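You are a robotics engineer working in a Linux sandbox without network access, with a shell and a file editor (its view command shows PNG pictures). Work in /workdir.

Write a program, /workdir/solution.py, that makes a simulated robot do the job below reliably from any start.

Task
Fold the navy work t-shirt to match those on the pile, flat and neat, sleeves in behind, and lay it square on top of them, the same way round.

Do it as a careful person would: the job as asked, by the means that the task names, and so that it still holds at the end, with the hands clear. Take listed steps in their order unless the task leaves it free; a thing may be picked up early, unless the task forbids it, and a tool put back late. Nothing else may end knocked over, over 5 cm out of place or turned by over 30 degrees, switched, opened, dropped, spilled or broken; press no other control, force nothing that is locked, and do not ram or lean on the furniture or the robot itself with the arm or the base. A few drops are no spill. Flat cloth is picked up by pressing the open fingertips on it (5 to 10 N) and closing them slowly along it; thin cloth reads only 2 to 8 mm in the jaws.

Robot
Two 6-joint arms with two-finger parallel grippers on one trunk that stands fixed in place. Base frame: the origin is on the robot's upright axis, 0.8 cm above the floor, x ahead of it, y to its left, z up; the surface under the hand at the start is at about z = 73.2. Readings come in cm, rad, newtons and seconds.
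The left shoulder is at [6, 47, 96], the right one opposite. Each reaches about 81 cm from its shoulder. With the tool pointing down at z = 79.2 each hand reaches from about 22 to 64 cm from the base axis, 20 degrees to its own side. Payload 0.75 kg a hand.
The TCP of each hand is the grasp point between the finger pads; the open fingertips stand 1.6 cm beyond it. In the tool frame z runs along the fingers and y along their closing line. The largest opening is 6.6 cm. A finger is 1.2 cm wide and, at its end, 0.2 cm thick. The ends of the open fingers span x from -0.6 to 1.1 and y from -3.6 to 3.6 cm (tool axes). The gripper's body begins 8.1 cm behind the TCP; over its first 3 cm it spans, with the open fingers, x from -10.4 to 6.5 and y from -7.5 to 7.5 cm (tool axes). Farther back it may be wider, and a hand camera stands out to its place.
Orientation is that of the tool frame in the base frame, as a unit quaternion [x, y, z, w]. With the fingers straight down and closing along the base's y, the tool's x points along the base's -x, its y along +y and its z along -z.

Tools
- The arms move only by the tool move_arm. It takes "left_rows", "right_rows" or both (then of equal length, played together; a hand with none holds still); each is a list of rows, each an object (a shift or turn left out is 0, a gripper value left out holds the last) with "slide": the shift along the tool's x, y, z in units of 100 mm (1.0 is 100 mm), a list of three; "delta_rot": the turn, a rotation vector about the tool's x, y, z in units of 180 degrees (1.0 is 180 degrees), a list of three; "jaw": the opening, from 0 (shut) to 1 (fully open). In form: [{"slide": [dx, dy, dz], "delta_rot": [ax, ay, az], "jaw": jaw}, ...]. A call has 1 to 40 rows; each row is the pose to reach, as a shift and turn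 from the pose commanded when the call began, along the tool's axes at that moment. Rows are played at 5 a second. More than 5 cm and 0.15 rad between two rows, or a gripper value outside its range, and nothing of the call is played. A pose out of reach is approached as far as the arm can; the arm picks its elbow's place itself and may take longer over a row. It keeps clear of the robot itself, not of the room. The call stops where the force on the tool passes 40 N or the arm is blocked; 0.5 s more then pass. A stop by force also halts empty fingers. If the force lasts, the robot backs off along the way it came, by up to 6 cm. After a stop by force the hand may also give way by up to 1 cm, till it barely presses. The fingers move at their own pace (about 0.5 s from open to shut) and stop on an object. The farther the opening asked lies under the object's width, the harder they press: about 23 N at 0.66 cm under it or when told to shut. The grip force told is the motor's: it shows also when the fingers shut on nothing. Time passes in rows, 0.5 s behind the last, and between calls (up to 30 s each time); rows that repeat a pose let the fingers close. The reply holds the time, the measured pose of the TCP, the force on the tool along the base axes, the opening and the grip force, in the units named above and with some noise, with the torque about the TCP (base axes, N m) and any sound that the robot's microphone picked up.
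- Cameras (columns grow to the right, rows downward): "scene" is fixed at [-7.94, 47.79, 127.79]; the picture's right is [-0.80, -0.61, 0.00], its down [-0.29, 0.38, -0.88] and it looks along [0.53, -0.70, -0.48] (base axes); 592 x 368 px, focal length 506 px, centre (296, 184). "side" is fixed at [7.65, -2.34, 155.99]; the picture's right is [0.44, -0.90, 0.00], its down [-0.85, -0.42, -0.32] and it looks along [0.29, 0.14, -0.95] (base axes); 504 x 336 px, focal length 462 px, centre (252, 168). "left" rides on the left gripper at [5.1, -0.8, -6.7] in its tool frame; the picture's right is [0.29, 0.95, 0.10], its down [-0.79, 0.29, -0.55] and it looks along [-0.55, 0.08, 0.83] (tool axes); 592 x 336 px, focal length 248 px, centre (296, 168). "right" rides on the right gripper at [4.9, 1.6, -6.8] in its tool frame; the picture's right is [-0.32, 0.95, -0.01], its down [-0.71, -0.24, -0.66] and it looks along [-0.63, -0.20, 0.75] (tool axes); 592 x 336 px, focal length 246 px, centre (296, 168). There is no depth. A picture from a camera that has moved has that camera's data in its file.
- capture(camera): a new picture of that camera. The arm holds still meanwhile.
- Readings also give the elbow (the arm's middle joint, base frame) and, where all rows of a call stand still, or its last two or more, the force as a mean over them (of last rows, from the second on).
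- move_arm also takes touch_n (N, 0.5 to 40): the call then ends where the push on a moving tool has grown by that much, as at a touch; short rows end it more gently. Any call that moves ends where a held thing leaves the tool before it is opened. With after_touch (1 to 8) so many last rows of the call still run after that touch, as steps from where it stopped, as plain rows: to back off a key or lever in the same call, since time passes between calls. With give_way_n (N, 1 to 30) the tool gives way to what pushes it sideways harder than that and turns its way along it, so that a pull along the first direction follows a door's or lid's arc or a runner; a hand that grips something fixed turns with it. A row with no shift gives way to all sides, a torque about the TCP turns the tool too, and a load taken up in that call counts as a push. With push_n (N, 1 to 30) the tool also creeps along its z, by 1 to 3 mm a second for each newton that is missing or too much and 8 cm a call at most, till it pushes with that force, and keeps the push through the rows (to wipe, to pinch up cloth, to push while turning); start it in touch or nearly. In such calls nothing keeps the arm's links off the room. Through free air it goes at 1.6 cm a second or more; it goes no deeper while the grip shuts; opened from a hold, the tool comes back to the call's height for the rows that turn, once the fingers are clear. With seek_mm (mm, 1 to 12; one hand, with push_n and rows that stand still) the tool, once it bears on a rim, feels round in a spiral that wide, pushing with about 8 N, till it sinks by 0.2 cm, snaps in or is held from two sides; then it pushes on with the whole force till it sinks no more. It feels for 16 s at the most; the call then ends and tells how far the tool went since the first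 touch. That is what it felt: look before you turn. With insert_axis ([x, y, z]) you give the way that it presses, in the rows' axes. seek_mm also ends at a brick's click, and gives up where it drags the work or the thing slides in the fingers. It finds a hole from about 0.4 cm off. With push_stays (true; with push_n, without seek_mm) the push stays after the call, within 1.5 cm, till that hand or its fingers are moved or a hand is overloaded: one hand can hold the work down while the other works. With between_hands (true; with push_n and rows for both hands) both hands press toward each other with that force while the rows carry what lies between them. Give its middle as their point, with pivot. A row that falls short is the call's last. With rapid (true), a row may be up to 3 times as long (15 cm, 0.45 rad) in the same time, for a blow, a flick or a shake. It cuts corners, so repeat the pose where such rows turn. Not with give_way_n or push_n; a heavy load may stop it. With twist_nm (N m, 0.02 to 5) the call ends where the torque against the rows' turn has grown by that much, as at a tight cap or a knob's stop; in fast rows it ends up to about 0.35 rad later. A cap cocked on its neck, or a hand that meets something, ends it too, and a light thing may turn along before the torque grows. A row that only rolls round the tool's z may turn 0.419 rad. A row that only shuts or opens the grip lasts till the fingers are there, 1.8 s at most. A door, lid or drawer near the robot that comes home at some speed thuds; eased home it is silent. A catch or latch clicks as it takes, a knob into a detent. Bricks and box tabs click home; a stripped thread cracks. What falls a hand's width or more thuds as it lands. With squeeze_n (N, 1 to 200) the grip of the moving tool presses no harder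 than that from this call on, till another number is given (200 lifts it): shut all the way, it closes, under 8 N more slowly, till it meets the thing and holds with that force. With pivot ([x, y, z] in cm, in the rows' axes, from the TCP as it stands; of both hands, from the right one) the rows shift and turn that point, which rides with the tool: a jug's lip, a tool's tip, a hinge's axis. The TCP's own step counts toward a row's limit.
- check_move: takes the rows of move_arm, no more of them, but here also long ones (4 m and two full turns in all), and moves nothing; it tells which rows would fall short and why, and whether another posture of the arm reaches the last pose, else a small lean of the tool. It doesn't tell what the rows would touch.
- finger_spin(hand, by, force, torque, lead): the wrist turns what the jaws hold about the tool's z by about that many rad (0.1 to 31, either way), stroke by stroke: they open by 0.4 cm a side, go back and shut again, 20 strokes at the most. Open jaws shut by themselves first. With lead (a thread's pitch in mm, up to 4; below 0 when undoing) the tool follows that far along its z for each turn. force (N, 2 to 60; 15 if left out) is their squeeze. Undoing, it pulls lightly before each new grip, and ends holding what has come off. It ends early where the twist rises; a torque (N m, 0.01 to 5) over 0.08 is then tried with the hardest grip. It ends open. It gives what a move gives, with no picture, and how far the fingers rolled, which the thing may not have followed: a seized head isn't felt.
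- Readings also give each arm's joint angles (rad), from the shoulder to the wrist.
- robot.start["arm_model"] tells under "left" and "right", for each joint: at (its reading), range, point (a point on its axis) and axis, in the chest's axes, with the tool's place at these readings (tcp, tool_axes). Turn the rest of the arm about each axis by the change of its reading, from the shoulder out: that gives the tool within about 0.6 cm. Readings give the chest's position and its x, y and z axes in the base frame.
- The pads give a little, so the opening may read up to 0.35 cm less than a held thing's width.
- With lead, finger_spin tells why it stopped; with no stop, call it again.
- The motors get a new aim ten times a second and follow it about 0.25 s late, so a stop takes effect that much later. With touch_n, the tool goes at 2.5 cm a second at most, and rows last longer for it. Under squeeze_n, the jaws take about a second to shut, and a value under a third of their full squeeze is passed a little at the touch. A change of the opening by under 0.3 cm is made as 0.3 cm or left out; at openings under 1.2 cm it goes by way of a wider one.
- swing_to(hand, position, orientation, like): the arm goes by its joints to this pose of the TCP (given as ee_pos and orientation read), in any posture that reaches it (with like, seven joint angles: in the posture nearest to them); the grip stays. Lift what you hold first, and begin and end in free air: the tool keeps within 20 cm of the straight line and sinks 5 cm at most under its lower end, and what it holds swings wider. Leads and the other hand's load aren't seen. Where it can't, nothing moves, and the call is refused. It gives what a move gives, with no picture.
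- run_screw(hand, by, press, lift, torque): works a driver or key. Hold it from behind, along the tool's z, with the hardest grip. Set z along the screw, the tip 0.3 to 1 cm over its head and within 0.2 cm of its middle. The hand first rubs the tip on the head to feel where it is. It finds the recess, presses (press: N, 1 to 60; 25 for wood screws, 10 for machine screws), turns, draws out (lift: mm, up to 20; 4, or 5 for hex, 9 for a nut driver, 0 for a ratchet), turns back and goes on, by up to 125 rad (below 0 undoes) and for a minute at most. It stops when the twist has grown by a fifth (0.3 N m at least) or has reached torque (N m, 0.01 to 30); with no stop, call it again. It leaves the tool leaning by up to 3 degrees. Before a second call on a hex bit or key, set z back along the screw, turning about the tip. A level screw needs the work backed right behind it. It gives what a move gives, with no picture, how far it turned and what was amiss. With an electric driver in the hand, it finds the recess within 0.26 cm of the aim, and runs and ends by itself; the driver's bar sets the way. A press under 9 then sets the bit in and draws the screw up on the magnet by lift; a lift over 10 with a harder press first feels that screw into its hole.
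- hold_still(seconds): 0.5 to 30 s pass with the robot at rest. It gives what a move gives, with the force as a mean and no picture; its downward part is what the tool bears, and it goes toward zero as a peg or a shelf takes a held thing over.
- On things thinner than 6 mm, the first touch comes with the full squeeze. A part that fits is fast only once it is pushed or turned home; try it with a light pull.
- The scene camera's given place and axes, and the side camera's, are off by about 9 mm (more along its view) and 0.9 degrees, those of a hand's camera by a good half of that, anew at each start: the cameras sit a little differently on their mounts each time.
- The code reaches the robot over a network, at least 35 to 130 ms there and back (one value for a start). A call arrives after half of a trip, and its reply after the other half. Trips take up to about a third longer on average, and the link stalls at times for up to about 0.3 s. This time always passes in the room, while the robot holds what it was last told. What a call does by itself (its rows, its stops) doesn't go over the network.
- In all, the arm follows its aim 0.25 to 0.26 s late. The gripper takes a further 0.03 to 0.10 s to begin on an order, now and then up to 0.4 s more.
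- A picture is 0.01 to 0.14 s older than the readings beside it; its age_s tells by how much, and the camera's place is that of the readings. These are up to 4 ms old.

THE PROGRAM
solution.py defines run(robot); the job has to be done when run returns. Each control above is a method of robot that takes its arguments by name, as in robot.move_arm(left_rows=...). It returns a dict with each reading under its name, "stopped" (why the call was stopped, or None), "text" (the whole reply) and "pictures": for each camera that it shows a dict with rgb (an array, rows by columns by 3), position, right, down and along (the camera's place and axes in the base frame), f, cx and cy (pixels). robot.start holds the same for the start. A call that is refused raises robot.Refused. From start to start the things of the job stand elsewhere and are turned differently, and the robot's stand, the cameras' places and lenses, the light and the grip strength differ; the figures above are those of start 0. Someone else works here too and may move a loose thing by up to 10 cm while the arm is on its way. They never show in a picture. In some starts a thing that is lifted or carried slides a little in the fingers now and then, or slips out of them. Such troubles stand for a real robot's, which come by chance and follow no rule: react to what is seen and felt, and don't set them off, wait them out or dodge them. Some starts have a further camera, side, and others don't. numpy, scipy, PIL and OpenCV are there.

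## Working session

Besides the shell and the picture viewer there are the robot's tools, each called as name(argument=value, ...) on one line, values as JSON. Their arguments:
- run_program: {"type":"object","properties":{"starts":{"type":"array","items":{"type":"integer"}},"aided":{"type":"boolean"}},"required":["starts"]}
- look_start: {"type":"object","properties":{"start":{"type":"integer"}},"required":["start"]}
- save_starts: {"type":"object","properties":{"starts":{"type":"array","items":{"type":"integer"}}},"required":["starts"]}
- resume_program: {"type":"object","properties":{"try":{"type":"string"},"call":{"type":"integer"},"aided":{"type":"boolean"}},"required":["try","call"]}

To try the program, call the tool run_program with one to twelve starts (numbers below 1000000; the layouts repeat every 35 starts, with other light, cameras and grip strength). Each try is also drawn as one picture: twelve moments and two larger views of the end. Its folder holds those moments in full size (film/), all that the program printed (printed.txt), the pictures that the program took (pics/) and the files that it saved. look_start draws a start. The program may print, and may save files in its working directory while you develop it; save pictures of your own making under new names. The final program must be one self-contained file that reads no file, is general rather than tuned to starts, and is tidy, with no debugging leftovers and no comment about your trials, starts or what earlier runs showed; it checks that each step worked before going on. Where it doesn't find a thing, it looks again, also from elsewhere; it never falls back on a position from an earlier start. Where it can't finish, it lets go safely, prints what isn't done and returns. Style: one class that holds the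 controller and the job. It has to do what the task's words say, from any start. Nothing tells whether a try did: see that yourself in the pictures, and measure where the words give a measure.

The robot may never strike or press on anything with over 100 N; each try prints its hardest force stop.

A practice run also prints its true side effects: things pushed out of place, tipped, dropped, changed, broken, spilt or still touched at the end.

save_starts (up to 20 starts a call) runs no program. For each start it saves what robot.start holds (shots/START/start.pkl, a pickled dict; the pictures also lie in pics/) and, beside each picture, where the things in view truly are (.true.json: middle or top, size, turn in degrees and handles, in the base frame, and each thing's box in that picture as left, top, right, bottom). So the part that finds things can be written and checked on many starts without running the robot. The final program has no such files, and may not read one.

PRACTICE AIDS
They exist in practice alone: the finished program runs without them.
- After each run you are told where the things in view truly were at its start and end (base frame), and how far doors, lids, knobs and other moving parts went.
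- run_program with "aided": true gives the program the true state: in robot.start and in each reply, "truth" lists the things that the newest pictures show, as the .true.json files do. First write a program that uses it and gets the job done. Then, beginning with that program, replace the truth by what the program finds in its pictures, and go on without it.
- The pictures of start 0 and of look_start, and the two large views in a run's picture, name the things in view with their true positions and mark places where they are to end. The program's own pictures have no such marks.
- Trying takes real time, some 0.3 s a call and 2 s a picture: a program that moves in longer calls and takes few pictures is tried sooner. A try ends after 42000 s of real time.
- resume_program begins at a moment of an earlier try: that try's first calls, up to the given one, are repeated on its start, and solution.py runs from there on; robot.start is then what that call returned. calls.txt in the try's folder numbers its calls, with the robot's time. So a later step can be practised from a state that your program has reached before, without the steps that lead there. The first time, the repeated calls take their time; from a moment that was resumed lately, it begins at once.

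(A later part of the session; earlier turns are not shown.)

```bash
cd /workdir && sed -n 420,760p solution.py
```

```text
        return navy, green > 0.6

    def chart(self, views, height=0.4):
        """Charts of the cloth, of the bare table round it and of the light print on it, as the views agree on them."""
        navy, light = np.any([self.colours(view, height) for view in views], 0)
        cloth = cv2.morphologyEx(np.uint8(navy), cv2.MORPH_CLOSE, disk(0.6)) > 0
        cloth = ndimage.binary_fill_holes(cloth & ~light)
        return cloth, light & ~cloth, light & cloth

    def has_moved(self, views, spots):
        """Whether the hands' cameras now show the cloth round these spots elsewhere than the views did."""
        cloth, bare, _ = self.chart(views)
        for h, (place, _) in spots.items():
            navy, light = self.colours(self.shoot(h), 0.4)
            clash = cv2.erode(np.uint8(cloth & light & ~navy | bare & navy), disk(1.2))
            near = np.linalg.norm(places(clash) - place, axis=1) < 6
            if near.any():
                return True
        return False

    def landmarks(self, view):
        """Marks on the cloth that can be found again in other views: chart places, rays as read, descriptions."""
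        grey = np.log(self.flatten(view, np.float32(view['rgb']).mean(2), 3) + 12)
        grey = np.uint8(np.clip(128 + 170 * (grey - cv2.GaussianBlur(grey, (0, 0), 12)), 0, 255))
        near = cv2.morphologyEx(np.uint8(self.colours(view, 3)[0]), cv2.MORPH_CLOSE, np.ones((31, 31)))
        sift = cv2.SIFT_create(600, contrastThreshold=0.02)
        marks = {k.pt: cv2.KeyPoint(*k.pt, k.size, 0, k.response, k.octave)
                 for k in sift.detect(grey, cv2.dilate(near, disk(0.4)))}
        if len(marks) < 6:
            return None
        marks, looks = sift.compute(grey, list(marks.values()))
        spots = ORIGIN + CELL * np.array([k.pt for k in marks])
        rays = np.c_[spots, np.full(len(spots), self.table + 3)] - view['position']
        return spots, rays / np.linalg.norm(rays, axis=1)[:, None], np.sqrt(looks / looks.sum(1)[:, None])

    def calibrate(self, views):
        """Finds the errors of arms and cameras, and a first table height, by making the views' rays meet.

        Tells whether they do.
        """
        found = [(i, marks) for i, marks in enumerate(map(self.landmarks, views)) if marks]
        pairs = []
        for (i, (spots_i, rays_i, looks_i)), (j, (spots_j, rays_j, looks_j)) in itertools.combinations(found, 2):
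            unlike = np.sqrt(np.maximum(2 - 2 * looks_i @ looks_j.T, 0))
            unlike[np.linalg.norm(spots_i[:, None] - spots_j, axis=2) > 14] = 9
            match, (best, second) = unlike.argmin(1), np.sort(unlike, 1)[:, :2].T
            good = np.flatnonzero((best < np.minimum(0.78 * second, 0.5)) & (best == unlike.min(0)[match]))
            if len(good) >= 6:
                pairs += [(i, j, rays_i[k], rays_j[match[k]]) for k in good[::max(1, len(good) // 30)]]
        if len(pairs) < 200:
            return False
        i, j, rays_i, rays_j = map(np.array, zip(*pairs))
        effects, cameras = np.array([v['levers'] for v in views]), np.array([v['position'] for v in views])

        def meet(errors):
            change = effects @ errors
            turns, eyes = Rotation.from_rotvec(change[:, :3]), cameras + change[:, 3:]
            a, b, base = turns[i].apply(rays_i), turns[j].apply(rays_j), eyes[j] - eyes[i]
            normal, off_a, off_b = np.cross(a, b), np.cross(base, a), np.cross(base, b)
            miss = (normal * base).sum(1) / np.sqrt((off_a ** 2 + off_b ** 2).sum(1))
            return miss, eyes[i, 2] + a[:, 2] * (off_b * normal).sum(1) / (normal ** 2).sum(1)

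        def costs(errors, scale):
            miss = meet(errors)[0] / scale
            return np.r_[np.sign(miss) * np.sqrt(2 * np.log1p(miss ** 2 / 2)), errors]

        errors = np.zeros_like(self.errors)
        for scale in (0.05, 0.015, 0.004):
            errors = least_squares(costs, errors, args=(scale,), max_nfev=25).x
        miss, z = meet(errors)
        if np.mean(abs(miss) < 0.008) < 0.75:
            return False
        self.errors, self.table = errors, np.percentile(z[abs(miss) < 0.005], 10) - 0.6
        self.aim = {h: self.amend(h, self.sent[h], 1) for h in HANDS}
        return True

    @staticmethod
    def outline(mask):
        """The border of the largest patch of a chart, counterclockwise, a point each CELL."""
        contours = cv2.findContours(np.uint8(mask), cv2.RETR_EXTERNAL, cv2.CHAIN_APPROX_NONE)[0]
        border = max(contours, key=cv2.contourArea, default=())
        if len(border) < 200:
            raise Setback('the cloth is not in sight')
        line = ORIGIN + CELL * border[::1 if cv2.contourArea(border, True) > 0 else -1, 0]
        line = ndimage.gaussian_filter1d(line, 1, axis=0, mode='wrap')
        run = np.r_[0, np.cumsum(np.linalg.norm(np.diff(line, axis=0), axis=1))]
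        return np.transpose([np.interp(np.arange(0, run[-1], CELL), run, c) for c in line.T])

    @staticmethod
    def corners(line, bare, least):
        """The indices at which an outline turns outward by at least that angle, with bare table round it."""
        span = int(1.6 / CELL)
        before, after = line - np.roll(line, span, 0), np.roll(line, -span, 0) - line
        turn = wrap(bearing(after.T) - bearing(before.T))
        peaks = np.flatnonzero((turn > least) & (turn == ndimage.maximum_filter1d(turn, 2 * span, mode='wrap')))
        clear = sample(cv2.dilate(np.uint8(bare), disk(1.4)), line)
        return [k for k in peaks if clear.take(range(k - span, k + span), mode='wrap').mean() > 0.85]

    @staticmethod
    def patches(cloth):
        """The separate things in a chart of cloth, also where they touch, the largest first."""
        cores, count = ndimage.label(ndimage.distance_transform_edt(cloth) > 9 / CELL)
        nearest = ndimage.distance_transform_edt(cores == 0, return_distances=False, return_indices=True)
        owner = cores[tuple(nearest)] * ndimage.binary_propagation(cores, mask=cloth)
        return sorted((owner == k + 1 for k in range(count)), key=np.sum, reverse=True)

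    # ---------------------------------------------------------------- finding

    def find_edge(self, views):
        """The table's near edge, as x over y."""
        cloth, bare, _ = self.chart(views, 0)
        top = cv2.morphologyEx(np.uint8(cloth | bare), cv2.MORPH_CLOSE, disk(1))
        line = self.outline(cv2.morphologyEx(top, cv2.MORPH_OPEN, disk(3)))
        ys = [y for y in range(-40, 41, 2) if np.any(abs(line[:, 1] - y) < 0.5)]
        near = np.float32([(line[abs(line[:, 1] - y) < 0.5, 0].min(), y) for y in ys])
        dx, dy, x, y = cv2.fitLine(near, cv2.DIST_L1, 0, 0.01, 0.01).ravel()
        return np.poly1d([dx / dy, x - y * dx / dy])

    @staticmethod
    def badge(marks):
        """The middle of the largest solid patch of print, if there is one."""
        labels, count = ndimage.label(cv2.morphologyEx(np.uint8(marks), cv2.MORPH_OPEN, disk(1.6)))
        return places(max((labels == k + 1 for k in range(count)), key=np.sum)).mean(0) if count else None

    def measure_pile(self, views):
        """Finds the pile, the printed patch that is all but a rectangle, and takes its measures."""
        cloth, _, marks = self.chart(views, 2.5)
        for patch in self.patches(cloth):
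            points, badge = places(patch), self.badge(marks & patch)
            middle, size, angle = cv2.minAreaRect(np.float32(points))
            if badge is None or len(points) * CELL ** 2 < 0.82 * np.prod(size) or not 1.1 < max(size) / min(size) < 1.6:
                continue
            angle += 90 * (size[0] < size[1])
            angle += 180 * ((places(marks & patch).mean(0) - badge) @ heading(angle) > 0)
            band = abs((points - middle) @ heading(angle)) < 10
            self.size = np.array([max(size), band.sum() * CELL ** 2 / 20])
            self.pile = np.array(middle), wrap(angle)
            return
        raise Setback('the pile is not in sight')

    def learn_print(self, views, top):
        """Notes how high the pile's top is, and where the print lies on it."""
        spots = local(places(self.chart(views, top)[2])[::7], *self.pile)
        self.top, self.print = top, spots[np.all(abs(spots) < self.size / 2 - 3, 1)]

    def centre_on_print(self):
        """Takes the middle of the print for the pile's axis, which it marks better than the uneven sides do."""
        aside = np.clip(self.print[:, 1].mean(), -2, 2)
        self.print[:, 1] -= aside
        self.home = self.pile = offset(*self.pile, 0, aside), self.pile[1]

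    @staticmethod
    def match(terms, middle, angle, spin=2.):
        """The pose, near the given one, at which sets of points cover most of their charts, and that sum of shares."""
        terms = [(cv2.GaussianBlur(np.float32(chart), (0, 0), 2), points) for chart, points in terms]
        for step, count in ((0.8, 18), (0.15, 8)):
            grid = middle + step * np.array(list(itertools.product(range(-count, count + 1), repeat=2)))
            fits = []
            for a in angle + spin * step * np.arange(-count, count + 1):
                turn = np.array([heading(a), heading(a + 90)])
                score = sum(sample(chart, grid[:, None] + points @ turn).mean(1) for chart, points in terms)
                fits.append((score.max(), a, grid[score.argmax()]))
            fit, angle, middle = max(fits, key=lambda f: f[0])
        return middle, angle, fit

    def free_rim(self, cloth, bare, pose):
        """The outline of the cloth where bare table adjoins it, as seen from a pose."""
        line = self.outline(cloth)
        return local(line[sample(cv2.dilate(np.uint8(bare), disk(1)), line) > 0], *pose)

    def slant(self, line):
        """By how much the straight edges in an outline of the pile are turned against its axes."""
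        line = line[(abs((abs(line) - self.size / 2).max(1)) < 2.5) & (line[:, 0] < self.size[0] / 2 - 5)]
        chords = line[int(5 / CELL):] - line[:-int(5 / CELL)]
        turns = wrap(4 * bearing(chords.T)) / 4
        turns = turns[(abs(turns) < 12) & (np.linalg.norm(chords, axis=1) < 5.1)]
        return np.median(turns) if len(turns) > 50 else 0.

    def match_pile(self, views, middle, angle):
        """The pile's pose, near the given one, and how well its rim and print fit the pictures.

        The print alone then tells its place more closely, and its straight edges its heading.
        """
        (cloth, bare, _), marks = self.chart(views, self.top - 1.2), self.chart(views, self.top)[2]
        t = np.linspace(-0.85, 0.85, 12)
        rim = np.concatenate([np.c_[t, 0 * t + s][:, ::d] for s in (-1, 1) for d in (1, -1)])
        outward = np.trunc(rim)
        rim = rim * self.size / 2
        collar = outward[:, 0] > 0
        inner = np.r_[rim - outward * np.where(collar, 4.5, 0.6)[:, None], rim * 0.5]
        terms = [(bare, rim + outward * 0.6), (cloth - 2. * bare - 1, inner), (marks, self.print)]
        *pose, fit = self.match(terms, middle, angle)
        *closer, share = self.match(terms[2:], *pose, 0.7)
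        if share > 0.6:
            pose = closer[0], closer[1] + self.slant(self.free_rim(cloth, bare, closer))
        return *pose, fit

    def beside_pile(self, cloth, margin=2.):
        """A chart of cloth without the pile."""
        corners = [offset(*self.pile, *((self.size / 2 + margin) * s)) for s in ((1, 1), (1, -1), (-1, -1), (-1, 1))]
        labels, _ = ndimage.label(cv2.fillConvexPoly(np.uint8(cloth), np.int32((corners - ORIGIN) / CELL), 0))
        return labels == 1 + np.bincount(labels.ravel(), minlength=2)[1:].argmax()

    def hem_corners(self, views, guess, strung_out):
        """The corners of the hem, for each hand its own. Those of a heap lie toward the robot, far apart.

        Those of a shirt that has been strung out by one of them lie near the guess.
        """
        cloth, bare, _ = self.chart(views)
        line = self.outline(self.beside_pile(cloth))
        x, y = places(np.ones_like(bare)).T
        corners = line[self.corners(line, bare | (x < self.edge(y) + 0.5).reshape(bare.shape), 42)]

        def fits(left, right):
            if strung_out:
                return (np.linalg.norm(left - right) > HEM - 9
                        and max(np.linalg.norm(left - guess['left']), np.linalg.norm(right - guess['right'])) < 14)
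            along = bearing(left - right)
            return abs(along - 90) < 70 and max(local(line, left, along)[:, 1]) < 6

        pairs = [(a, b) for a, b in itertools.permutations(corners, 2)
                 if HEM / 2 < np.linalg.norm(a - b) < HEM + 2 and fits(a, b)]
        if not pairs:
            raise Setback('the corners of the hem are not in sight')
        return dict(zip(HANDS, min(pairs, key=lambda pair: sum(p[0] - self.edge(p[1]) for p in pair)
                                   - 0.7 * np.linalg.norm(pair[0] - pair[1]))))

    def waist(self, views, corners):
        """On the shirt laid with its hem flat: where the fold across meets each side. corners are guesses.

        An upper half that is drawn over the table's edge comes out longer, so the fold then lies nearer the collar.
        """
        back = HEM_TO_FOLD + np.interp(self.edge(8), (20, 24), (0, 0.6))
        cloth, bare, _ = self.chart(views)
        shirt = self.beside_pile(cloth, 0.5)
        rim = np.array([(0, y) for y in np.arange(-0.9, 1, 0.1)]
                       + [(-x, y) for x in np.arange(0.05, 1, 0.1) for y in (-1, 1)])
        outer, inner = (rim * (HEM_TO_FOLD, HEM / 2 + gap) + (gap, 0) for gap in (1.5, -2))
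        middle, axis = (corners['left'] + corners['right']) / 2, bearing(corners['left'] - corners['right']) - 90
        middle, _, fit = self.match([(bare, outer), (shirt, inner)], middle, axis, 0.7)
        line, ends = self.outline(shirt), {}
        for h in HANDS:
            ahead, out = (local(line, middle, axis) * (1, SIDE[h]) - (0, HEM / 2)).T
            hem = ahead[(abs(ahead) < 6) & (abs(out + 5.5) < 3)]
            side = out[(abs(ahead + HEM_TO_FOLD - 5) < 5) & (abs(out) < 7)]
            if fit < 1.4 or min(len(hem), len(side)) < 15:
                raise Setback('the lower half of the shirt does not lie flat')
            ends[h] = offset(middle, axis, np.median(hem) - back, (HEM / 2 + np.median(side) - 2.2) * SIDE[h])
        return ends

    def shoulder(self, views, neck, axis):
        """On the shirt folded in half: where the left fold starts, and the print's pose. neck and axis are guesses."""
        cloth, bare, marks = self.chart(views)
        shirt = self.beside_pile(cloth, 0.5)
        middle, angle, fit = self.match([(marks & shirt, self.print)], offset(neck, axis, 18), axis + 180, 0.7)
        if fit < 0.3:
            raise Setback('the print is not in sight')
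        line = self.outline(shirt)
        tip = offset(middle, angle, self.size[0] / 2 + 0.5, -COLLAR / 2)
        tips = [p for p in line[self.corners(line, bare, 30)] if np.linalg.norm(p - tip) < 4]
        tip = min(tips, key=lambda p: np.linalg.norm(p - tip), default=tip)
        axis = bearing(middle - tip) + np.degrees(np.arctan(COLLAR / (self.size[0] + 1)))
        spot = offset(tip, axis, 8, (self.size[1] - COLLAR) / 2 - 0.3)
        return spot, (middle, angle)

    def fold_end(self, views, corner, inward=0.):
        """On the shirt folded in half: where the left fold ends, or that much farther inward. corner is a guess."""
        cloth, bare, _ = self.chart(views)
        line = self.outline(cloth)
        ends = [k for k in self.corners(line, bare, 17) if np.linalg.norm(line[k] - corner) < 12]
        if not ends:
            raise Setback('the corner of the fold is not in sight')
        end = max(ends, key=lambda k: line[k] @ heading(55))
        fold = line.take(range(end, end - int(20 / CELL), -1), 0, mode='wrap')
        k = np.argmax(np.linalg.norm(fold - line[end], axis=1) > (HEM - self.size[1]) / 2 + 1.7 + inward)
        spot = offset(fold[k], bearing(fold[k + 25] - fold[k - 25]) + 90, -1.2)
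        return spot

    def fold_line(self, views, neck, axis, corner):
        """The left fold's start, its length, and how far its end is set inward to keep the print in the middle."""
        start, pose = self.shoulder(views, neck, axis)
        ends = np.array([start, self.fold_end(views, corner)])
        inward = np.clip(0.6 * ((0.35, 2.15) - local(ends, *pose)[:, 1] - self.size[1] / 2), -1.3, 1.3)
        return offset(start, pose[1], 0, inward[0]), np.linalg.norm(ends[1] - start), inward[1]

    # ---------------------------------------------------------------- the job

    def tour(self, lower):
        """Pictures of the table from many sides: those of the hands' cameras, and those of the fixed ones."""
        views = []
        for hand in HANDS:
            self.swing(hand, (30, 45 * SIDE[hand], 113.4 - lower), attitude(0.), 0.)
            views.append(self.shoot(hand))
        fixed = [self.shoot(camera) for camera in ('scene', 'side') if camera in self.robot.start['pictures']]
        for hand in HANDS:
            for x, y, z, yaw, lean in OUTLOOKS:
                yaw *= SIDE[hand]
                self.swing(hand, (x, y * SIDE[hand], z - lower), attitude(yaw, lean, yaw + 180), yaw)
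                views.append(self.shoot(hand))
        return views, fixed

    def survey(self):
        """Looks over the table, calibrates on that, measures table and pile, and tells how the shirt lies."""
        for lower in (0, 2):
            views, fixed = self.tour(lower)
            if self.calibrate(views + fixed):
                break
        else:
            raise Setback('the pictures do not fit together')
        self.edge = self.find_edge(views)
        if abs(self.edge.deriv()(0)) > 0.4:
            raise Setback('the table stands so far askew that the hands cannot lay the shirt out on it')
        near = views[1:2] + views[-len(OUTLOOKS):]
        try:
            self.measure_pile(near)
        except Setback:
            near, _ = self.search(self.measure_pile, {'right': (42, -42)}, {'right': (56, -42)})
        self.home = self.pile
        cloth, bare, _ = self.chart(views)
        free = places(cv2.erode(np.uint8(bare), disk(3.5)))
        spot = free[np.linalg.norm(free - (36, -22), axis=1).argmin()]
        top = self.feel(offset(self.pile[0], self.pile[1], -8), 4)
        self.table = self.feel(spot, 0)
        self.height = top - self.table
        self.learn_print(near, self.height)
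        self.centre_on_print()
        heap = places(self.beside_pile(cloth)).mean(0)
        return {h: heap + (-8, 14 * SIDE[h]) for h in HANDS}, False

    def find_pile(self, middle, angle):
        """Looks where the pile is, starting from where it should be."""
        views = []
        for ahead, left, enough in ((-7, -2, 0.8), (3, -2, 0.6), (-2, -14, 0.35)):
            views += self.look({'right': offset(middle, angle, ahead, left)}, 44)
            *pose, fit = self.match_pile(views, middle, angle)
            if fit > enough:
                self.pile = tuple(pose)
                return
        raise Setback('the pile is not in sight')

    def stroke(self, start, end):
```

```bash
cd /workdir && sed -n 760,1069p solution.py
```

```text
    def stroke(self, start, end):
        """The way (x, y, yaw) of finger tips that push the pile along an arc between two poses, and its cost."""
        shift, turn = end[0] - start[0], end[1] - start[1]
        way = wrap(bearing(shift) - start[1] - turn / 2 - 45) + 45
        lever = FRICTION_RADIUS ** 2 * np.radians(turn) * np.sinc(turn / 360) / (np.linalg.norm(shift) + 0.01)
        face = 90 * round(way / 90)
        back, half = self.size[::-1 if face % 180 else 1] / 2 + (2 * (face == 180), 0)
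        ahead, left = heading(way - face)
        aside = -(lever + back * left) / ahead
        grip = offset((0, 0), face, -back, np.clip(aside, 4.5 - half, half - 4.5))
        poses = [arc(start, end, t) for t in np.linspace(0, 1, 7)]
        path = np.array([(*offset(*pose, *grip), pose[1] + face) for pose in poses])
        out = path[:, :2] - SHOULDER['right'][:2]
        faults = [abs(aside) - half + 3.5, (abs(way - face) - 28) / 3, np.linalg.norm(out, axis=1).max() - 60,
                  27 - path[:, 0].min(), path[:, 1].max() + 7, (abs(bearing(out.T) - path[:, 2]).max() - 160) / 3]
        length = np.linalg.norm(np.diff(path[:, :2], axis=0), axis=1).sum()
        return path, 10 + length + length ** 2 / 30 + abs(way - face) / 5 + 30 * np.maximum(faults, 0).sum()

    def next_stroke(self, goal, slack):
        """Plans one or two strokes that push the pile near a pose: the first one's end and way, and their cost."""
        shift, turn = goal[0] - self.pile[0], goal[1] - self.pile[1]
        plans = []
        for miss in slack * np.array(list(itertools.product(np.linspace(-1, 1, 5), repeat=3))):
            end = goal[0] + miss[:2], goal[1] + 3 * miss[2]
            path, cost = self.stroke(self.pile, end)
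            plans.append((end, path, cost + 12 * np.sum((miss / slack) ** 2)))
        for *aside, share in itertools.product(range(-12, 13, 2), range(-12, 13, 2), (0.2, 0.35, 0.5, 0.65, 0.8)):
            via = goal[0] - shift / 2 + aside, goal[1] - share * turn
            if abs(aside[1]) < abs(shift[1]) / 2 + 3 and via[0][0] > self.edge(via[0][1]) + 17:
                path, cost = self.stroke(self.pile, via)
                plans.append((via, path, cost + self.stroke(via, goal)[1]))
        return min(plans, key=lambda plan: plan[2])

    def push_pile(self, end, path):
        """Pushes the pile by its side with the open fingers, and looks where it has got to."""
        first, last = (offset(p, p[2], -self.top) for p in path[[0, -1]])
        if np.linalg.norm(first - SHOULDER['right'][:2]) > 70:
            raise Setback('the side of the pile is out of reach')
        self.go({'right': [(*first, 18, path[0, 2]), (*first, 1.7)]}, jaw=1)
        self.go({'right': [(*offset(p, p[2], 0.5), 1.7, p[2]) for p in path]}, step=2.5)
        self.go({'right': [(*last, 3), (*last, 18)]})
        self.find_pile(*end)

    def draw_pile(self, place):
        """Draws the pile straight to a place, with the finger tips on its top, and looks where it has got to."""
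        lead = unit(place - self.pile[0])
        self.press({'right': (self.pile[0] + 9 * lead, 0.)}, self.height, jaw=0.6, level=False)
        self.go({'right': [(*place + 10 * lead, self.aim['right'][0][2] - self.table)]}, step=2.5)
        self.go({'right': [(*place + 10 * lead, 14)]})
        self.find_pile(place, self.pile[1])

    def make_room(self):
        """Draws the pile aside if it stands where the shirt is to be laid out, or too far off to be pushed."""
        (x, y), angle = self.pile
        leftmost = y + abs(heading(angle))[::-1] @ self.size / 2
        if x > 53 or leftmost > -23.5:
            self.draw_pile(np.array([max(min(x, 47), self.edge(y) + 18), y - max(leftmost + 27, 0)]))

    def docked(self):
        """Whether the pile stands where both hands reach it."""
        shift = offset(*self.pile, -self.size[0] / 2) - offset(*DOCK, -self.size[0] / 2)
        return np.hypot(np.linalg.norm(shift) / 4.5, (self.pile[1] - DOCK[1]) / 17) < 1

    def fetch_pile(self, pin):
        """Slides the pile to where both hands reach it, while the left hand keeps the shirt in its place.

        If someone else has moved the pile meanwhile, that place is the one to bring it back to.
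        """
        untouched = self.pile is self.home
        self.find_pile(*self.pile)
        if untouched and not self.at_home():
            self.home = self.pile
        if self.docked():
            return
        self.press({'left': (pin, 20.)}, level=False)
        for _ in range(8):
            end, path, cost = self.next_stroke((DOCK[0] - (1.5, 0), DOCK[1] - 3), 2.5)
            if cost < 60 + 2.5 * np.linalg.norm(DOCK[0] - self.pile[0]):
                self.push_pile(end, path)
            else:
                self.draw_pile(DOCK[0] - (3, (self.pile[1] - DOCK[1]) / 3.5))
            if self.docked():
                self.go({'left': [(*pin, 12)]})
                return
        raise Setback('the pile does not slide to where both hands reach it')

    def at_home(self):
        return np.linalg.norm(self.home[0] - self.pile[0]) < 2.5 and abs(self.home[1] - self.pile[1]) < 10

    def return_pile(self):
        """Pushes the pile back to where it stood."""
        for _ in range(8):
            if self.home is None or self.at_home():
                return
            self.push_pile(*self.next_stroke(self.home, 1.2)[:2])
        raise Setback('it does not slide there')

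    def over(self, place, height):
        """The point at that height over a place, or higher where the pile is in the way."""
        gap = max(abs(local(place, *self.pile)) - self.size / 2)
        return *place, max(height, (self.height + 2.5) * (gap < 5))

    def find_hem(self, guess, strung_out):
        """The corners of the hem, and the views that show them. A corner too near the robot is first drawn out."""
        def look():
            sights = [{h: guess[h] + (0, left) for h in HANDS} for left in (-6, 6)]
            return self.search(lambda seen: self.hem_corners(seen, guess, strung_out), *sights)

        views, corners = look()
        for h in HANDS:
            if corners[h][0] < 19.4:
                spot, way = np.array([20.7, corners[h][1] - 1.2 * SIDE[h]]), np.array([3.8, 6. * SIDE[h]])
                self.press({h: (spot, 0.)}, views=views)
                self.go({h: [(*spot + way, self.aim[h][0][2] - self.table), (*spot + way, 10)]}, step=2)
                drawn = corners[h] + way
                views, corners = look()
                if np.linalg.norm(corners[h] - drawn) > 4.5:
                    corners[h] = drawn
        return views, corners

    def spread(self, lie):
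        """Lifts the shirt by the corners of its hem, and lays its lower half flat and face up, the hem farthest."""
        views, corners = self.find_hem(*lie)
        yaw = bearing(corners['left'] - corners['right']) - 90
        self.pinch({h: (offset(corners[h], yaw, max(0.6, 20.3 - corners[h][0]), -0.35 * SIDE[h]), yaw) for h in HANDS},
                   views, 0.6, lambda width, force: width > 0.12 and force > 12)
        drop, axis = np.array([max(25., self.edge(8) + 2), 8.]), -5.
        length = min(47, 73.5 - drop[0])

        def both(points, twist):
            return {h: [(*self.over(offset(drop, axis, ahead, (HEM / 2 - (1 if z < 10 else 1.8)) * SIDE[h]), z),
                         axis + twist * SIDE[h] * np.clip((70 - z) / 25, 0, 1)) for ahead, z in points] for h in HANDS}

        self.carry(both([(9, 35), (2, 70), (0, 72)], 0), hold=2)
        self.carry(both([(0, 59), (0, length - 2), (length - 4, 4), (length, 2)], 80), step=3.5)
        self.let_go({h: np.array([0.5, 0.5 * SIDE[h]]) for h in HANDS})
        return {h: offset(drop, axis, length, HEM / 2 * SIDE[h]) for h in HANDS}

    def fold_in_half(self, corners):
        """Lifts the shirt at the middle of each side, and lays it down with its lower half beneath."""
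        sights = [{h: corners[h] - (back, inward * SIDE[h]) for h in HANDS} for back, inward in ((14, 2), (36, 6))]
        views, ends = self.search(lambda seen: self.waist(seen, corners), *sights)
        self.pinch({h: (ends[h], -90. * SIDE[h]) for h in HANDS}, views, 0.7, lambda width, force: width > 0.26)
        half, taut = np.linalg.norm(ends['left'] - ends['right']) / 2, 1.6
        neck, axis = np.array([32., -5.]), 14.

        def both(points):
            return {h: [(*self.over(offset(neck, axis, ahead, (half + more) * SIDE[h]), z), axis - 90 * SIDE[h])
                        for ahead, more, z in points] for h in HANDS}

        self.carry(both([(6, 0, 18), (-3, taut, 40.5), (-5, taut, 42.5)]), hold=2)
        down_and_away = [(-4.7, taut, 36.8), (4.3, taut, 28.3), (29, taut, 3.2), (33, taut, 2), (35, 0.4, 1.7)]
        self.carry(both(down_and_away), step=3.5)
        self.let_go({h: np.array([0.5, 0.5 * SIDE[h]]) for h in HANDS})
        return neck, axis

    def fold_sides(self, pose):
        """Takes the half-folded shirt by its left fold line, at chest and waist, and folds it onto the pile."""
        neck, axis = pose
        corner = offset(neck, axis, 35.5, HEM / 2)
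        sights = {'left': corner - (8, 6), 'right': offset(neck, axis, 14, 1)}
        views, (shoulder, length, inward) = self.search(lambda seen: self.fold_line(seen, neck, axis, corner), sights)
        chest = shoulder + np.clip(1.2 * (length - 25.6), 0, 6) * unit(self.fold_end(views, corner, inward) - shoulder)
        self.fetch_pile(shoulder + (1.5, -2))
        views, waist = self.search(lambda seen: self.fold_end(seen, corner, inward), sights)
        axis = bearing(waist - shoulder)
        self.go({'left': [(*waist - (4, 0), 16, axis - 90)]})
        chest = self.pinch({'right': (chest, self.easy_yaw('right', chest, axis))},
                           views, 1., lambda width, force: width + force / 130 > 0.65, 1.5 * heading(axis))['right']
        self.pinch({'left': (waist, self.easy_yaw('left', waist, axis - 90))},
                   None, 0.72, lambda width, force: width > 0.12)
        spare = np.linalg.norm(chest - shoulder)
        self.lay_on_pile((chest + waist) / 2, axis, length - spare, spare)

    def lay_on_pile(self, start, axis, span, spare):
        """Hangs the shirt over the pile, and lays it down out and back, so that both its sides end up beneath.

        The hands hold it span apart along axis, round start, and spare short of the shoulder.
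        On their way they lead a little toward the collar, since the hanging cloth trails toward the hem,
        the more so the more of it the left hand has gathered.
        """
        width, hang = self.size[1], (HEM + self.size[1]) / 2
        farther, turn = self.pile[0][0] - DOCK[0][0], self.pile[1] - DOCK[1]
        end, out = offset(*self.pile, 0.2 * farther - 0.08 * turn - spare / 2 - 0.4, 4 - width / 2), self.pile[1] + 92
        lead = np.clip(5.5 * self.grip('left')[0] - 2, -0.7, 1.1)

        def aside(hand, z, taut=2.4):
            return SIDE[hand] * (span + taut + z / 32) / 2

        def both(points):
            return {h: [np.r_[offset(end, out, ahead, aside(h, z, *taut) - drift), z + self.height]
                        for ahead, drift, z, *taut in points] for h in HANDS}

        shift = offset(end, self.pile[1], lead) - start
        up_and_over = [(start + moved * shift, axis + turned * (out + 90 - axis), z)
                       for moved, turned, z in ((0, 0.15, 20), (0, 0.4, 56 + self.height), (1, 1, 55 + self.height))]
        self.carry({h: [(*offset(middle, angle, aside(h, z)), z, angle - 90 * (h == 'left'))
                        for middle, angle, z in up_and_over] for h in HANDS}, hold=8)
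        way_out = [(-0.7, lead, hang + 15), (10.8, lead + 1.2, hang + 1), (20.3, lead + 1.8, hang - 3.5),
                   (width + 0.7, lead + 2.7, width - 6.5)]
        way_back = [(width - 9.5, lead + 2.7, width - 2), (width - 14, lead + 2.7, width - 7.5), (4, 0, 5.5)]
        self.carry(both(way_out + way_back), step=3.2)
        behind = {h: np.r_[self.lag(h)[:2] @ heading(out) * heading(out), 0.6 * self.lag(h)[2]] for h in HANDS}
        self.carry({h: way + behind[h] for h, way in both([(0, 0, 3.3, 3), (0, 0, 3.1, 0)]).items()}, step=2.5)
        self.let_go({'left': offset((0, 0), out, -0.4, 0.7), 'right': offset((0, 0), out, -1.5, -0.7)})
        self.go({'left': [(30, 30, 30, 0)], 'right': [(*self.aim['right'][0][:2], 26, 30)]})

    def pat(self):
        """Pats the folds along both sides flat."""
        way = [(*offset(*self.pile, ahead * side, (self.size[1] / 2 - 3.5) * side), self.height + z, self.pile[1] + 90)
               for side in (-1, 1) for ahead in np.array([-11, 0, 11]) - 2 * side for z in (10, 1.2, 1.1, 10)]
        self.go({'right': way}, jaw=1)

    def inspect(self):
        """Checks that the shirt lies on the pile, print up and the same way round, and takes its print for the pile's.

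        Tells where along the pile its left side begins and ends, how its print is turned against the one last taken,
        and how far it stands out at the most.
        """
        def measure(views):
            cloth, bare, marks = self.chart(views, self.height + 1.5)
            line = self.free_rim(cloth, bare, self.pile)
            ahead, left = line.T
            ends = ahead[(abs(left - 8.5) < 3) & (ahead < -8)], ahead[(abs(left - 10) < 1.5) & (ahead > 8)]
            middle, angle, fit = self.match([(marks, self.print)], *self.pile, 0.7)
            if min(map(len, ends)) < 3 or fit < 0.3 or np.linalg.norm(middle - self.pile[0]) > 5.5:
                raise Setback('it does not lie on the pile as the others do')
            self.learn_print(views, self.height + 1.5)
            return *map(np.median, ends), angle - self.pile[1], (abs(line) - self.size / 2).max()

        return self.search(measure, *({'right': offset(*self.pile, ahead)} for ahead in (-7, 7)))[1]

    def tug(self, ahead, shift):
        """Pinches the shirt's left side that far along the pile, and draws it along by a good part of shift."""
        spot = offset(*self.pile, ahead, self.size[1] / 2 - 1.2)
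        way = np.sign(shift) * heading(self.pile[1])
        goal = spot + 0.55 * abs(shift) * way
        self.go({'right': [(*spot, self.height + 10, self.pile[1] + 90), (*spot, self.height + 0.7)]}, jaw=0.7)
        self.glide({'right': [self.aim['right']] * 2}, jaw=0, squeeze_n=18)
        self.go({'right': [(*spot, self.height + 4), (*goal, self.height + 4), (*goal, self.height + 3)]}, step=2.5)
        self.let_go({'right': 0.5 * way})

    def square_up(self):
        """Pats the shirt flat, and sets it right while it lies askew on the pile."""
        skew = 0.
        for last in (False, False, False, True):
            self.pat()
            bottom, top, turn, beyond = self.inspect()
            skew += turn
            miss = (bottom + top) / 2 - 10 * np.radians(skew)
            if abs(miss) < 1.8 or last:
                break
            self.tug(top - 4.4 if miss < 0 else bottom + 3.8, -miss)
        if beyond > 3:
            raise Setback('it stands out beyond the pile')

    def stand_back(self, hands=HANDS):
        """Opens hands and lifts them clear."""
        ways = {}
        for h in hands:
            tip, rest = self.aim[h][0], np.array([32, 40 * SIDE[h]])
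            ways[h] = [(*tip[:2] + 3 * unit(rest - tip[:2]), max(tip[2] - self.table, 15)), (*rest, 30, 0)]
        self.go(ways, jaw=1)

    def lay_down(self):
        """Frees the hands. If the shirt hangs from one, strings it out on the table, and tells how it should lie."""
        hand = next((h for h in HANDS if self.holds(h) and self.tip(h)[2] > self.table + 15), None)
        self.stand_back([h for h in HANDS if h != hand])
        if hand is None:
            return None
        side = SIDE[hand]
        far, y = np.array([56 + 3 * side, 4 - 6 * side]), 10.5 + 31.5 * side
        near = np.array([max(27., self.edge(y) + 5), y])
        yaw, length = bearing(far - near), min(np.linalg.norm(far - near), 50)
        way = [(50, 2 + 6 * side, 67, yaw), (*far + (-3, 3 * side), 61), (*far, length), self.over(near, 2)]
        self.go({hand: way}, step=3.5)
        self.let_go({hand: -heading(yaw)})
        return {h: offset(near, yaw - 5 * side, (HEM - 1.5) * (h != hand)) for h in HANDS}, True

    def fold(self):
        """The steps in their order. Each hands on what it knows of the shirt, and starts anew if the shirt is moved."""
        known = self.survey()
        self.make_room()
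        for step in (self.spread, self.fold_in_half, self.fold_sides):
            for last in (False, False, False, True):
                try:
                    known = step(known)
                    break
                except Moved:
                    if last:
                        raise
                except Slipped:
                    if last or step != self.spread:
                        raise
                    known = self.lay_down() or known
        self.square_up()

    def run(self):
        for part, failure in ((self.fold, 'The shirt is not neatly folded on the pile'),
                              (self.lay_down, 'The shirt could not be laid down gently'),
                              (self.return_pile, 'The pile is not back in its place'),
                              (self.stand_back, 'The hands are not clear')):
            try:
                part()
            except Exception as trouble:
                print(f'{failure}: {trouble}.')


def run(robot):
    ShirtFolder(robot).run()
```

run_program(starts=[544,545,546,547,548,549,550,551,552,553,554,555])

```text
start 544: the program ran to its end; ended at 238 s after 142 calls; force stops 0; side effects: none; picture: runs/091_start544/film.png
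truly, at the start (base frame, cm): navy work t-shirt middle [51.8, 5.5, 76.4], its own corners (two of the hem, then the upper outer ends) [[35.4, -5.4, 74.8], [41.1, 23.7, 75.1], [64.5, 26.2, 75.1], [49.3, -13.4, 77.1]], the middle of its top edge [65.5, 5.6, 75.5], 32% lying open; folded work t-shirt middle [49.2, -42.1, 77.6], turned -104.0 degrees; folded work t-shirt middle [49.4, -43.2, 75.6], turned -107.0 degrees
truly, at the end (base frame, cm): navy work t-shirt middle [48.5, -41.4, 79.7], its own corners (two of the hem, then the upper outer ends) [[59.2, -41.6, 78.7], [61.1, -50.4, 78.8], [58.9, -42.0, 79.0], [51.8, -46.7, 78.7]], the middle of its top edge [66.8, -45.6, 78.8], 30% lying open; folded work t-shirt middle [49.0, -41.3, 77.6], turned -106.0 degrees; folded work t-shirt middle [50.1, -43.0, 75.6], turned -106.0 degrees

start 545: the program ran to its end; ended at 231 s after 135 calls; force stops 0; side effects: none; picture: runs/091_start545/film.png
truly, at the start (base frame, cm): navy work t-shirt middle [48.2, 4.3, 74.9], its own corners (two of the hem, then the upper outer ends) [[35.4, -10.6, 73.3], [32.9, 19.0, 73.6], [54.9, 27.7, 73.6], [50.9, -14.5, 75.6]], the middle of its top edge [61.3, 8.2, 74.0], 32% lying open
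truly, at the end (base frame, cm): navy work t-shirt middle [55.1, -36.1, 78.3], its own corners (two of the hem, then the upper outer ends) [[66.9, -38.2, 77.5], [65.8, -43.8, 77.3], [64.5, -37.6, 78.9], [60.3, -44.4, 77.2]], the middle of its top edge [73.3, -40.2, 77.2], 29% lying open; folded work t-shirt middle [56.5, -36.0, 76.1], turned -107.0 degrees; folded work t-shirt middle [57.3, -36.4, 74.1], turned -108.0 degrees

start 546: the program ran to its end; ended at 294 s after 162 calls; force stops 0; side effects: none; picture: runs/091_start546/film.png
truly, at the start (base frame, cm): navy work t-shirt middle [36.2, -8.9, 76.4], its own corners (two of the hem, then the upper outer ends) [[23.5, -23.9, 74.8], [20.9, 5.7, 75.1], [42.7, 14.4, 75.1], [39.0, -27.8, 77.1]], the middle of its top edge [49.3, -5.0, 75.5], 32% lying open; folded work t-shirt middle [50.0, -52.7, 77.6], turned -96.0 degrees
truly, at the end (base frame, cm): navy work t-shirt middle [49.5, -51.0, 79.7], its own corners (two of the hem, then the upper outer ends) [[61.3, -47.1, 79.2], [60.0, -56.7, 79.1], [57.6, -48.3, 79.7], [57.2, -54.5, 79.2]], the middle of its top edge [68.0, -54.1, 77.8], 30% lying open; folded work t-shirt middle [49.1, -50.8, 77.6], turned -96.0 degrees; folded work t-shirt middle [50.3, -52.4, 75.6], turned -96.0 degrees; punch comb middle [49.0, 58.1, 78.2], turned -91.0 degrees; punch comb middle [49.1, 62.9, 78.3], turned -91.0 degrees; punch comb middle [49.2, 67.7, 78.3], turned -91.0 degrees

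start 547: the program ran to its end; ended at 249 s after 157 calls; force stops 0; side effects: none; picture: runs/091_start547/film.png
truly, at the start (base frame, cm): navy work t-shirt middle [41.8, 15.9, 74.8], its own corners (two of the hem, then the upper outer ends) [[32.9, -1.6, 73.2], [23.5, 26.5, 73.5], [42.7, 40.2, 73.5], [48.9, -1.8, 75.5]], the middle of its top edge [53.7, 22.8, 73.9], 32% lying open
truly, at the end (base frame, cm): navy work t-shirt middle [47.3, -29.3, 78.2], its own corners (two of the hem, then the upper outer ends) [[57.6, -30.3, 77.5], [59.6, -35.2, 77.2], [54.9, -26.1, 78.4], [54.5, -33.5, 77.1]], the middle of its top edge [66.4, -31.2, 75.9], 30% lying open; folded work t-shirt middle [47.0, -29.9, 76.0], turned -91.0 degrees; folded work t-shirt middle [48.0, -31.5, 74.0], turned -94.0 degrees

start 548: the program ran to its end; ended at 246 s after 148 calls; force stops 0; side effects: none; picture: runs/091_start548/film.png
truly, at the start (base frame, cm): navy work t-shirt middle [44.5, -7.0, 74.8], its own corners (two of the hem, then the upper outer ends) [[29.7, -19.9, 73.3], [31.4, 9.7, 73.5], [54.3, 15.2, 73.5], [44.5, -26.0, 75.5]], the middle of its top edge [58.1, -5.0, 73.9], 32% lying open
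truly, at the end (base frame, cm): navy work t-shirt middle [45.4, -45.6, 78.2], its own corners (two of the hem, then the upper outer ends) [[58.2, -46.8, 77.4], [57.0, -52.6, 77.3], [54.4, -45.9, 78.7], [49.6, -52.7, 77.1]], the middle of its top edge [62.2, -52.4, 77.2], 29% lying open; folded work t-shirt middle [46.2, -44.6, 76.0], turned -110.0 degrees; folded work t-shirt middle [47.0, -45.1, 74.0], turned -112.0 degrees

start 549: the program ran to its end; ended at 27 s after 32 calls; force stops 0; side effects: none; picture: runs/091_start549/film.png
truly, at the start (base frame, cm): navy work t-shirt middle [38.7, -30.5, 76.5], its own corners (two of the hem, then the upper outer ends) [[19.7, -25.6, 74.9], [45.1, -10.4, 75.2], [62.6, -26.2, 75.2], [22.9, -41.3, 77.2]], the middle of its top edge [48.0, -40.6, 75.6], 32% lying open; folded work t-shirt middle [1.0, -66.8, 77.5], turned -143.0 degrees
truly, at the end (base frame, cm): navy work t-shirt middle [38.7, -30.5, 76.5], its own corners (two of the hem, then the upper outer ends) [[19.7, -25.6, 74.9], [45.1, -10.4, 75.2], [62.6, -26.2, 75.2], [22.9, -41.3, 77.2]], the middle of its top edge [48.0, -40.6, 75.6], 32% lying open
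The shirt is not neatly folded on the pile: the table stands so far askew that the hands cannot lay the shirt out on it.

start 550: the program ran to its end; ended at 273 s after 170 calls; force stops 0; side effects: none; picture: runs/091_start550/film.png
truly, at the start (base frame, cm): navy work t-shirt middle [41.9, 9.7, 76.5], its own corners (two of the hem, then the upper outer ends) [[30.7, -6.5, 74.9], [25.1, 22.6, 75.2], [46.0, 33.6, 75.2], [46.5, -8.8, 77.2]], the middle of its top edge [54.6, 14.9, 75.6], 31% lying open
truly, at the end (base frame, cm): navy work t-shirt middle [46.4, -34.4, 79.9], its own corners (two of the hem, then the upper outer ends) [[57.0, -33.0, 80.4], [58.8, -35.8, 79.2], [54.1, -31.8, 80.8], [55.8, -38.5, 78.8]], the middle of its top edge [64.5, -29.4, 78.9], 29% lying open; folded work t-shirt middle [47.3, -33.6, 77.7], turned -80.0 degrees; folded work t-shirt middle [48.4, -33.8, 75.7], turned -84.0 degrees

start 551: the program ran to its end; ended at 249 s after 147 calls; force stops 0; side effects: none; picture: runs/091_start551/film.png
truly, at the start (base frame, cm): navy work t-shirt middle [38.3, 3.0, 76.0], its own corners (two of the hem, then the upper outer ends) [[27.3, -13.3, 74.5], [21.4, 15.8, 74.7], [42.1, 27.0, 74.7], [43.2, -15.4, 76.7]], the middle of its top edge [50.9, 8.4, 75.1], 32% lying open; folded work t-shirt middle [41.8, -41.3, 77.2], turned -89.0 degrees; folded work t-shirt middle [42.4, -42.1, 75.2], turned -92.0 degrees
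truly, at the end (base frame, cm): navy work t-shirt middle [39.5, -40.5, 79.5], its own corners (two of the hem, then the upper outer ends) [[49.4, -41.1, 79.3], [52.6, -46.1, 79.1], [48.7, -38.7, 80.4], [47.8, -44.1, 78.6]], the middle of its top edge [57.9, -39.0, 78.4], 29% lying open; folded work t-shirt middle [40.9, -40.0, 77.2], turned -88.0 degrees; folded work t-shirt middle [41.1, -40.6, 75.2], turned -89.0 degrees; punch comb middle [44.8, 62.8, 77.9], turned -90.0 degrees

start 552: the program ran to its end; ended at 252 s after 145 calls; force stops 0; side effects: none; picture: runs/091_start552/film.png
truly, at the start (base frame, cm): navy work t-shirt middle [48.2, 3.9, 74.8], its own corners (two of the hem, then the upper outer ends) [[34.8, -10.5, 73.3], [33.6, 19.2, 73.5], [55.8, 26.9, 73.5], [50.1, -15.1, 75.5]], the middle of its top edge [61.5, 7.2, 73.9], 32% lying open
truly, at the end (base frame, cm): navy work t-shirt middle [57.1, -43.3, 78.2], its own corners (two of the hem, then the upper outer ends) [[70.3, -43.0, 77.2], [69.9, -50.8, 77.2], [63.6, -42.1, 79.3], [64.9, -49.1, 77.1]], the middle of its top edge [74.8, -46.6, 77.2], 29% lying open; folded work t-shirt middle [57.8, -42.7, 76.0], turned -99.0 degrees; folded work t-shirt middle [58.5, -44.3, 74.0], turned -100.0 degrees

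start 553: the program ran to its end; ended at 259 s after 148 calls; force stops 0; side effects: none; picture: runs/091_start553/film.png
truly, at the start (base frame, cm): navy work t-shirt middle [46.7, -12.2, 76.0], its own corners (two of the hem, then the upper outer ends) [[33.5, -26.8, 74.4], [31.8, 2.8, 74.7], [53.9, 11.0, 74.7], [48.9, -31.2, 76.7]], the middle of its top edge [59.9, -8.7, 75.1], 31% lying open
truly, at the end (base frame, cm): navy work t-shirt middle [52.3, -54.1, 79.4], its own corners (two of the hem, then the upper outer ends) [[61.3, -47.4, 78.8], [62.4, -53.3, 78.8], [60.3, -48.3, 79.1], [60.2, -59.1, 78.3]], the middle of its top edge [70.8, -46.9, 78.2], 30% lying open; folded work t-shirt middle [53.0, -53.4, 77.2], turned -71.0 degrees; folded work t-shirt middle [54.1, -53.9, 75.2], turned -73.0 degrees; punch comb middle [61.0, 56.0, 77.8], turned -91.0 degrees

start 554: the program ran to its end; ended at 256 s after 152 calls; force stops 0; side effects: none; picture: runs/091_start554/film.png
truly, at the start (base frame, cm): navy work t-shirt middle [42.0, 5.8, 75.9], its own corners (two of the hem, then the upper outer ends) [[30.6, -10.2, 74.4], [25.5, 19.1, 74.6], [46.6, 29.7, 74.6], [46.4, -12.7, 76.6]], the middle of its top edge [54.8, 10.8, 75.0], 32% lying open
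truly, at the end (base frame, cm): navy work t-shirt middle [46.1, -37.4, 79.2], its own corners (two of the hem, then the upper outer ends) [[59.0, -34.2, 79.3], [58.8, -40.9, 78.3], [51.7, -33.2, 79.2], [57.3, -40.6, 78.2]], the middle of its top edge [64.0, -35.5, 78.3], 29% lying open; folded work t-shirt middle [46.3, -37.7, 77.1], turned -82.0 degrees; folded work t-shirt middle [46.4, -38.3, 75.1], turned -84.0 degrees

start 555: the program ran to its end; ended at 244 s after 145 calls; force stops 0; side effects: none; picture: runs/091_start555/film.png
truly, at the start (base frame, cm): navy work t-shirt middle [46.3, 2.4, 75.2], its own corners (two of the hem, then the upper outer ends) [[33.7, -12.7, 73.7], [30.8, 16.9, 73.9], [52.6, 25.9, 73.9], [49.2, -16.4, 75.9]], the middle of its top edge [59.4, 6.5, 74.3], 32% lying open
truly, at the end (base frame, cm): navy work t-shirt middle [45.8, -41.2, 78.5], its own corners (two of the hem, then the upper outer ends) [[56.9, -38.5, 78.0], [56.5, -48.0, 79.6], [55.5, -39.7, 77.9], [51.1, -46.8, 77.5]], the middle of its top edge [63.5, -46.2, 77.9], 29% lying open; folded work t-shirt middle [46.4, -41.5, 76.4], turned -104.0 degrees; folded work t-shirt middle [47.3, -43.0, 74.4], turned -105.0 degrees
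```

save_starts(starts=[544,545,546,547,548,549,550,551,552,553,554,555])

```text
shots/544: start.pkl, pics/000_scene.true.json, pics/000_right.true.json, pics/000_left.true.json, pics/000_side.true.json
shots/545: start.pkl, pics/000_scene.true.json, pics/000_right.true.json, pics/000_left.true.json, pics/000_side.true.json
shots/546: start.pkl, pics/000_scene.true.json, pics/000_right.true.json, pics/000_left.true.json, pics/000_side.true.json
shots/547: start.pkl, pics/000_scene.true.json, pics/000_right.true.json, pics/000_left.true.json, pics/000_side.true.json
shots/548: start.pkl, pics/000_scene.true.json, pics/000_right.true.json, pics/000_left.true.json, pics/000_side.true.json
shots/549: start.pkl, pics/000_scene.true.json, pics/000_right.true.json, pics/000_left.true.json, pics/000_side.true.json
shots/550: start.pkl, pics/000_scene.true.json, pics/000_right.true.json, pics/000_left.true.json, pics/000_side.true.json
shots/551: start.pkl, pics/000_scene.true.json, pics/000_right.true.json, pics/000_left.true.json, pics/000_side.true.json
shots/552: start.pkl, pics/000_scene.true.json, pics/000_right.true.json, pics/000_left.true.json, pics/000_side.true.json
shots/553: start.pkl, pics/000_scene.true.json, pics/000_right.true.json, pics/000_left.true.json, pics/000_side.true.json
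shots/554: start.pkl, pics/000_scene.true.json, pics/000_right.true.json, pics/000_left.true.json, pics/000_side.true.json
shots/555: start.pkl, pics/000_scene.true.json, pics/000_right.true.json, pics/000_left.true.json, pics/000_side.true.json
```

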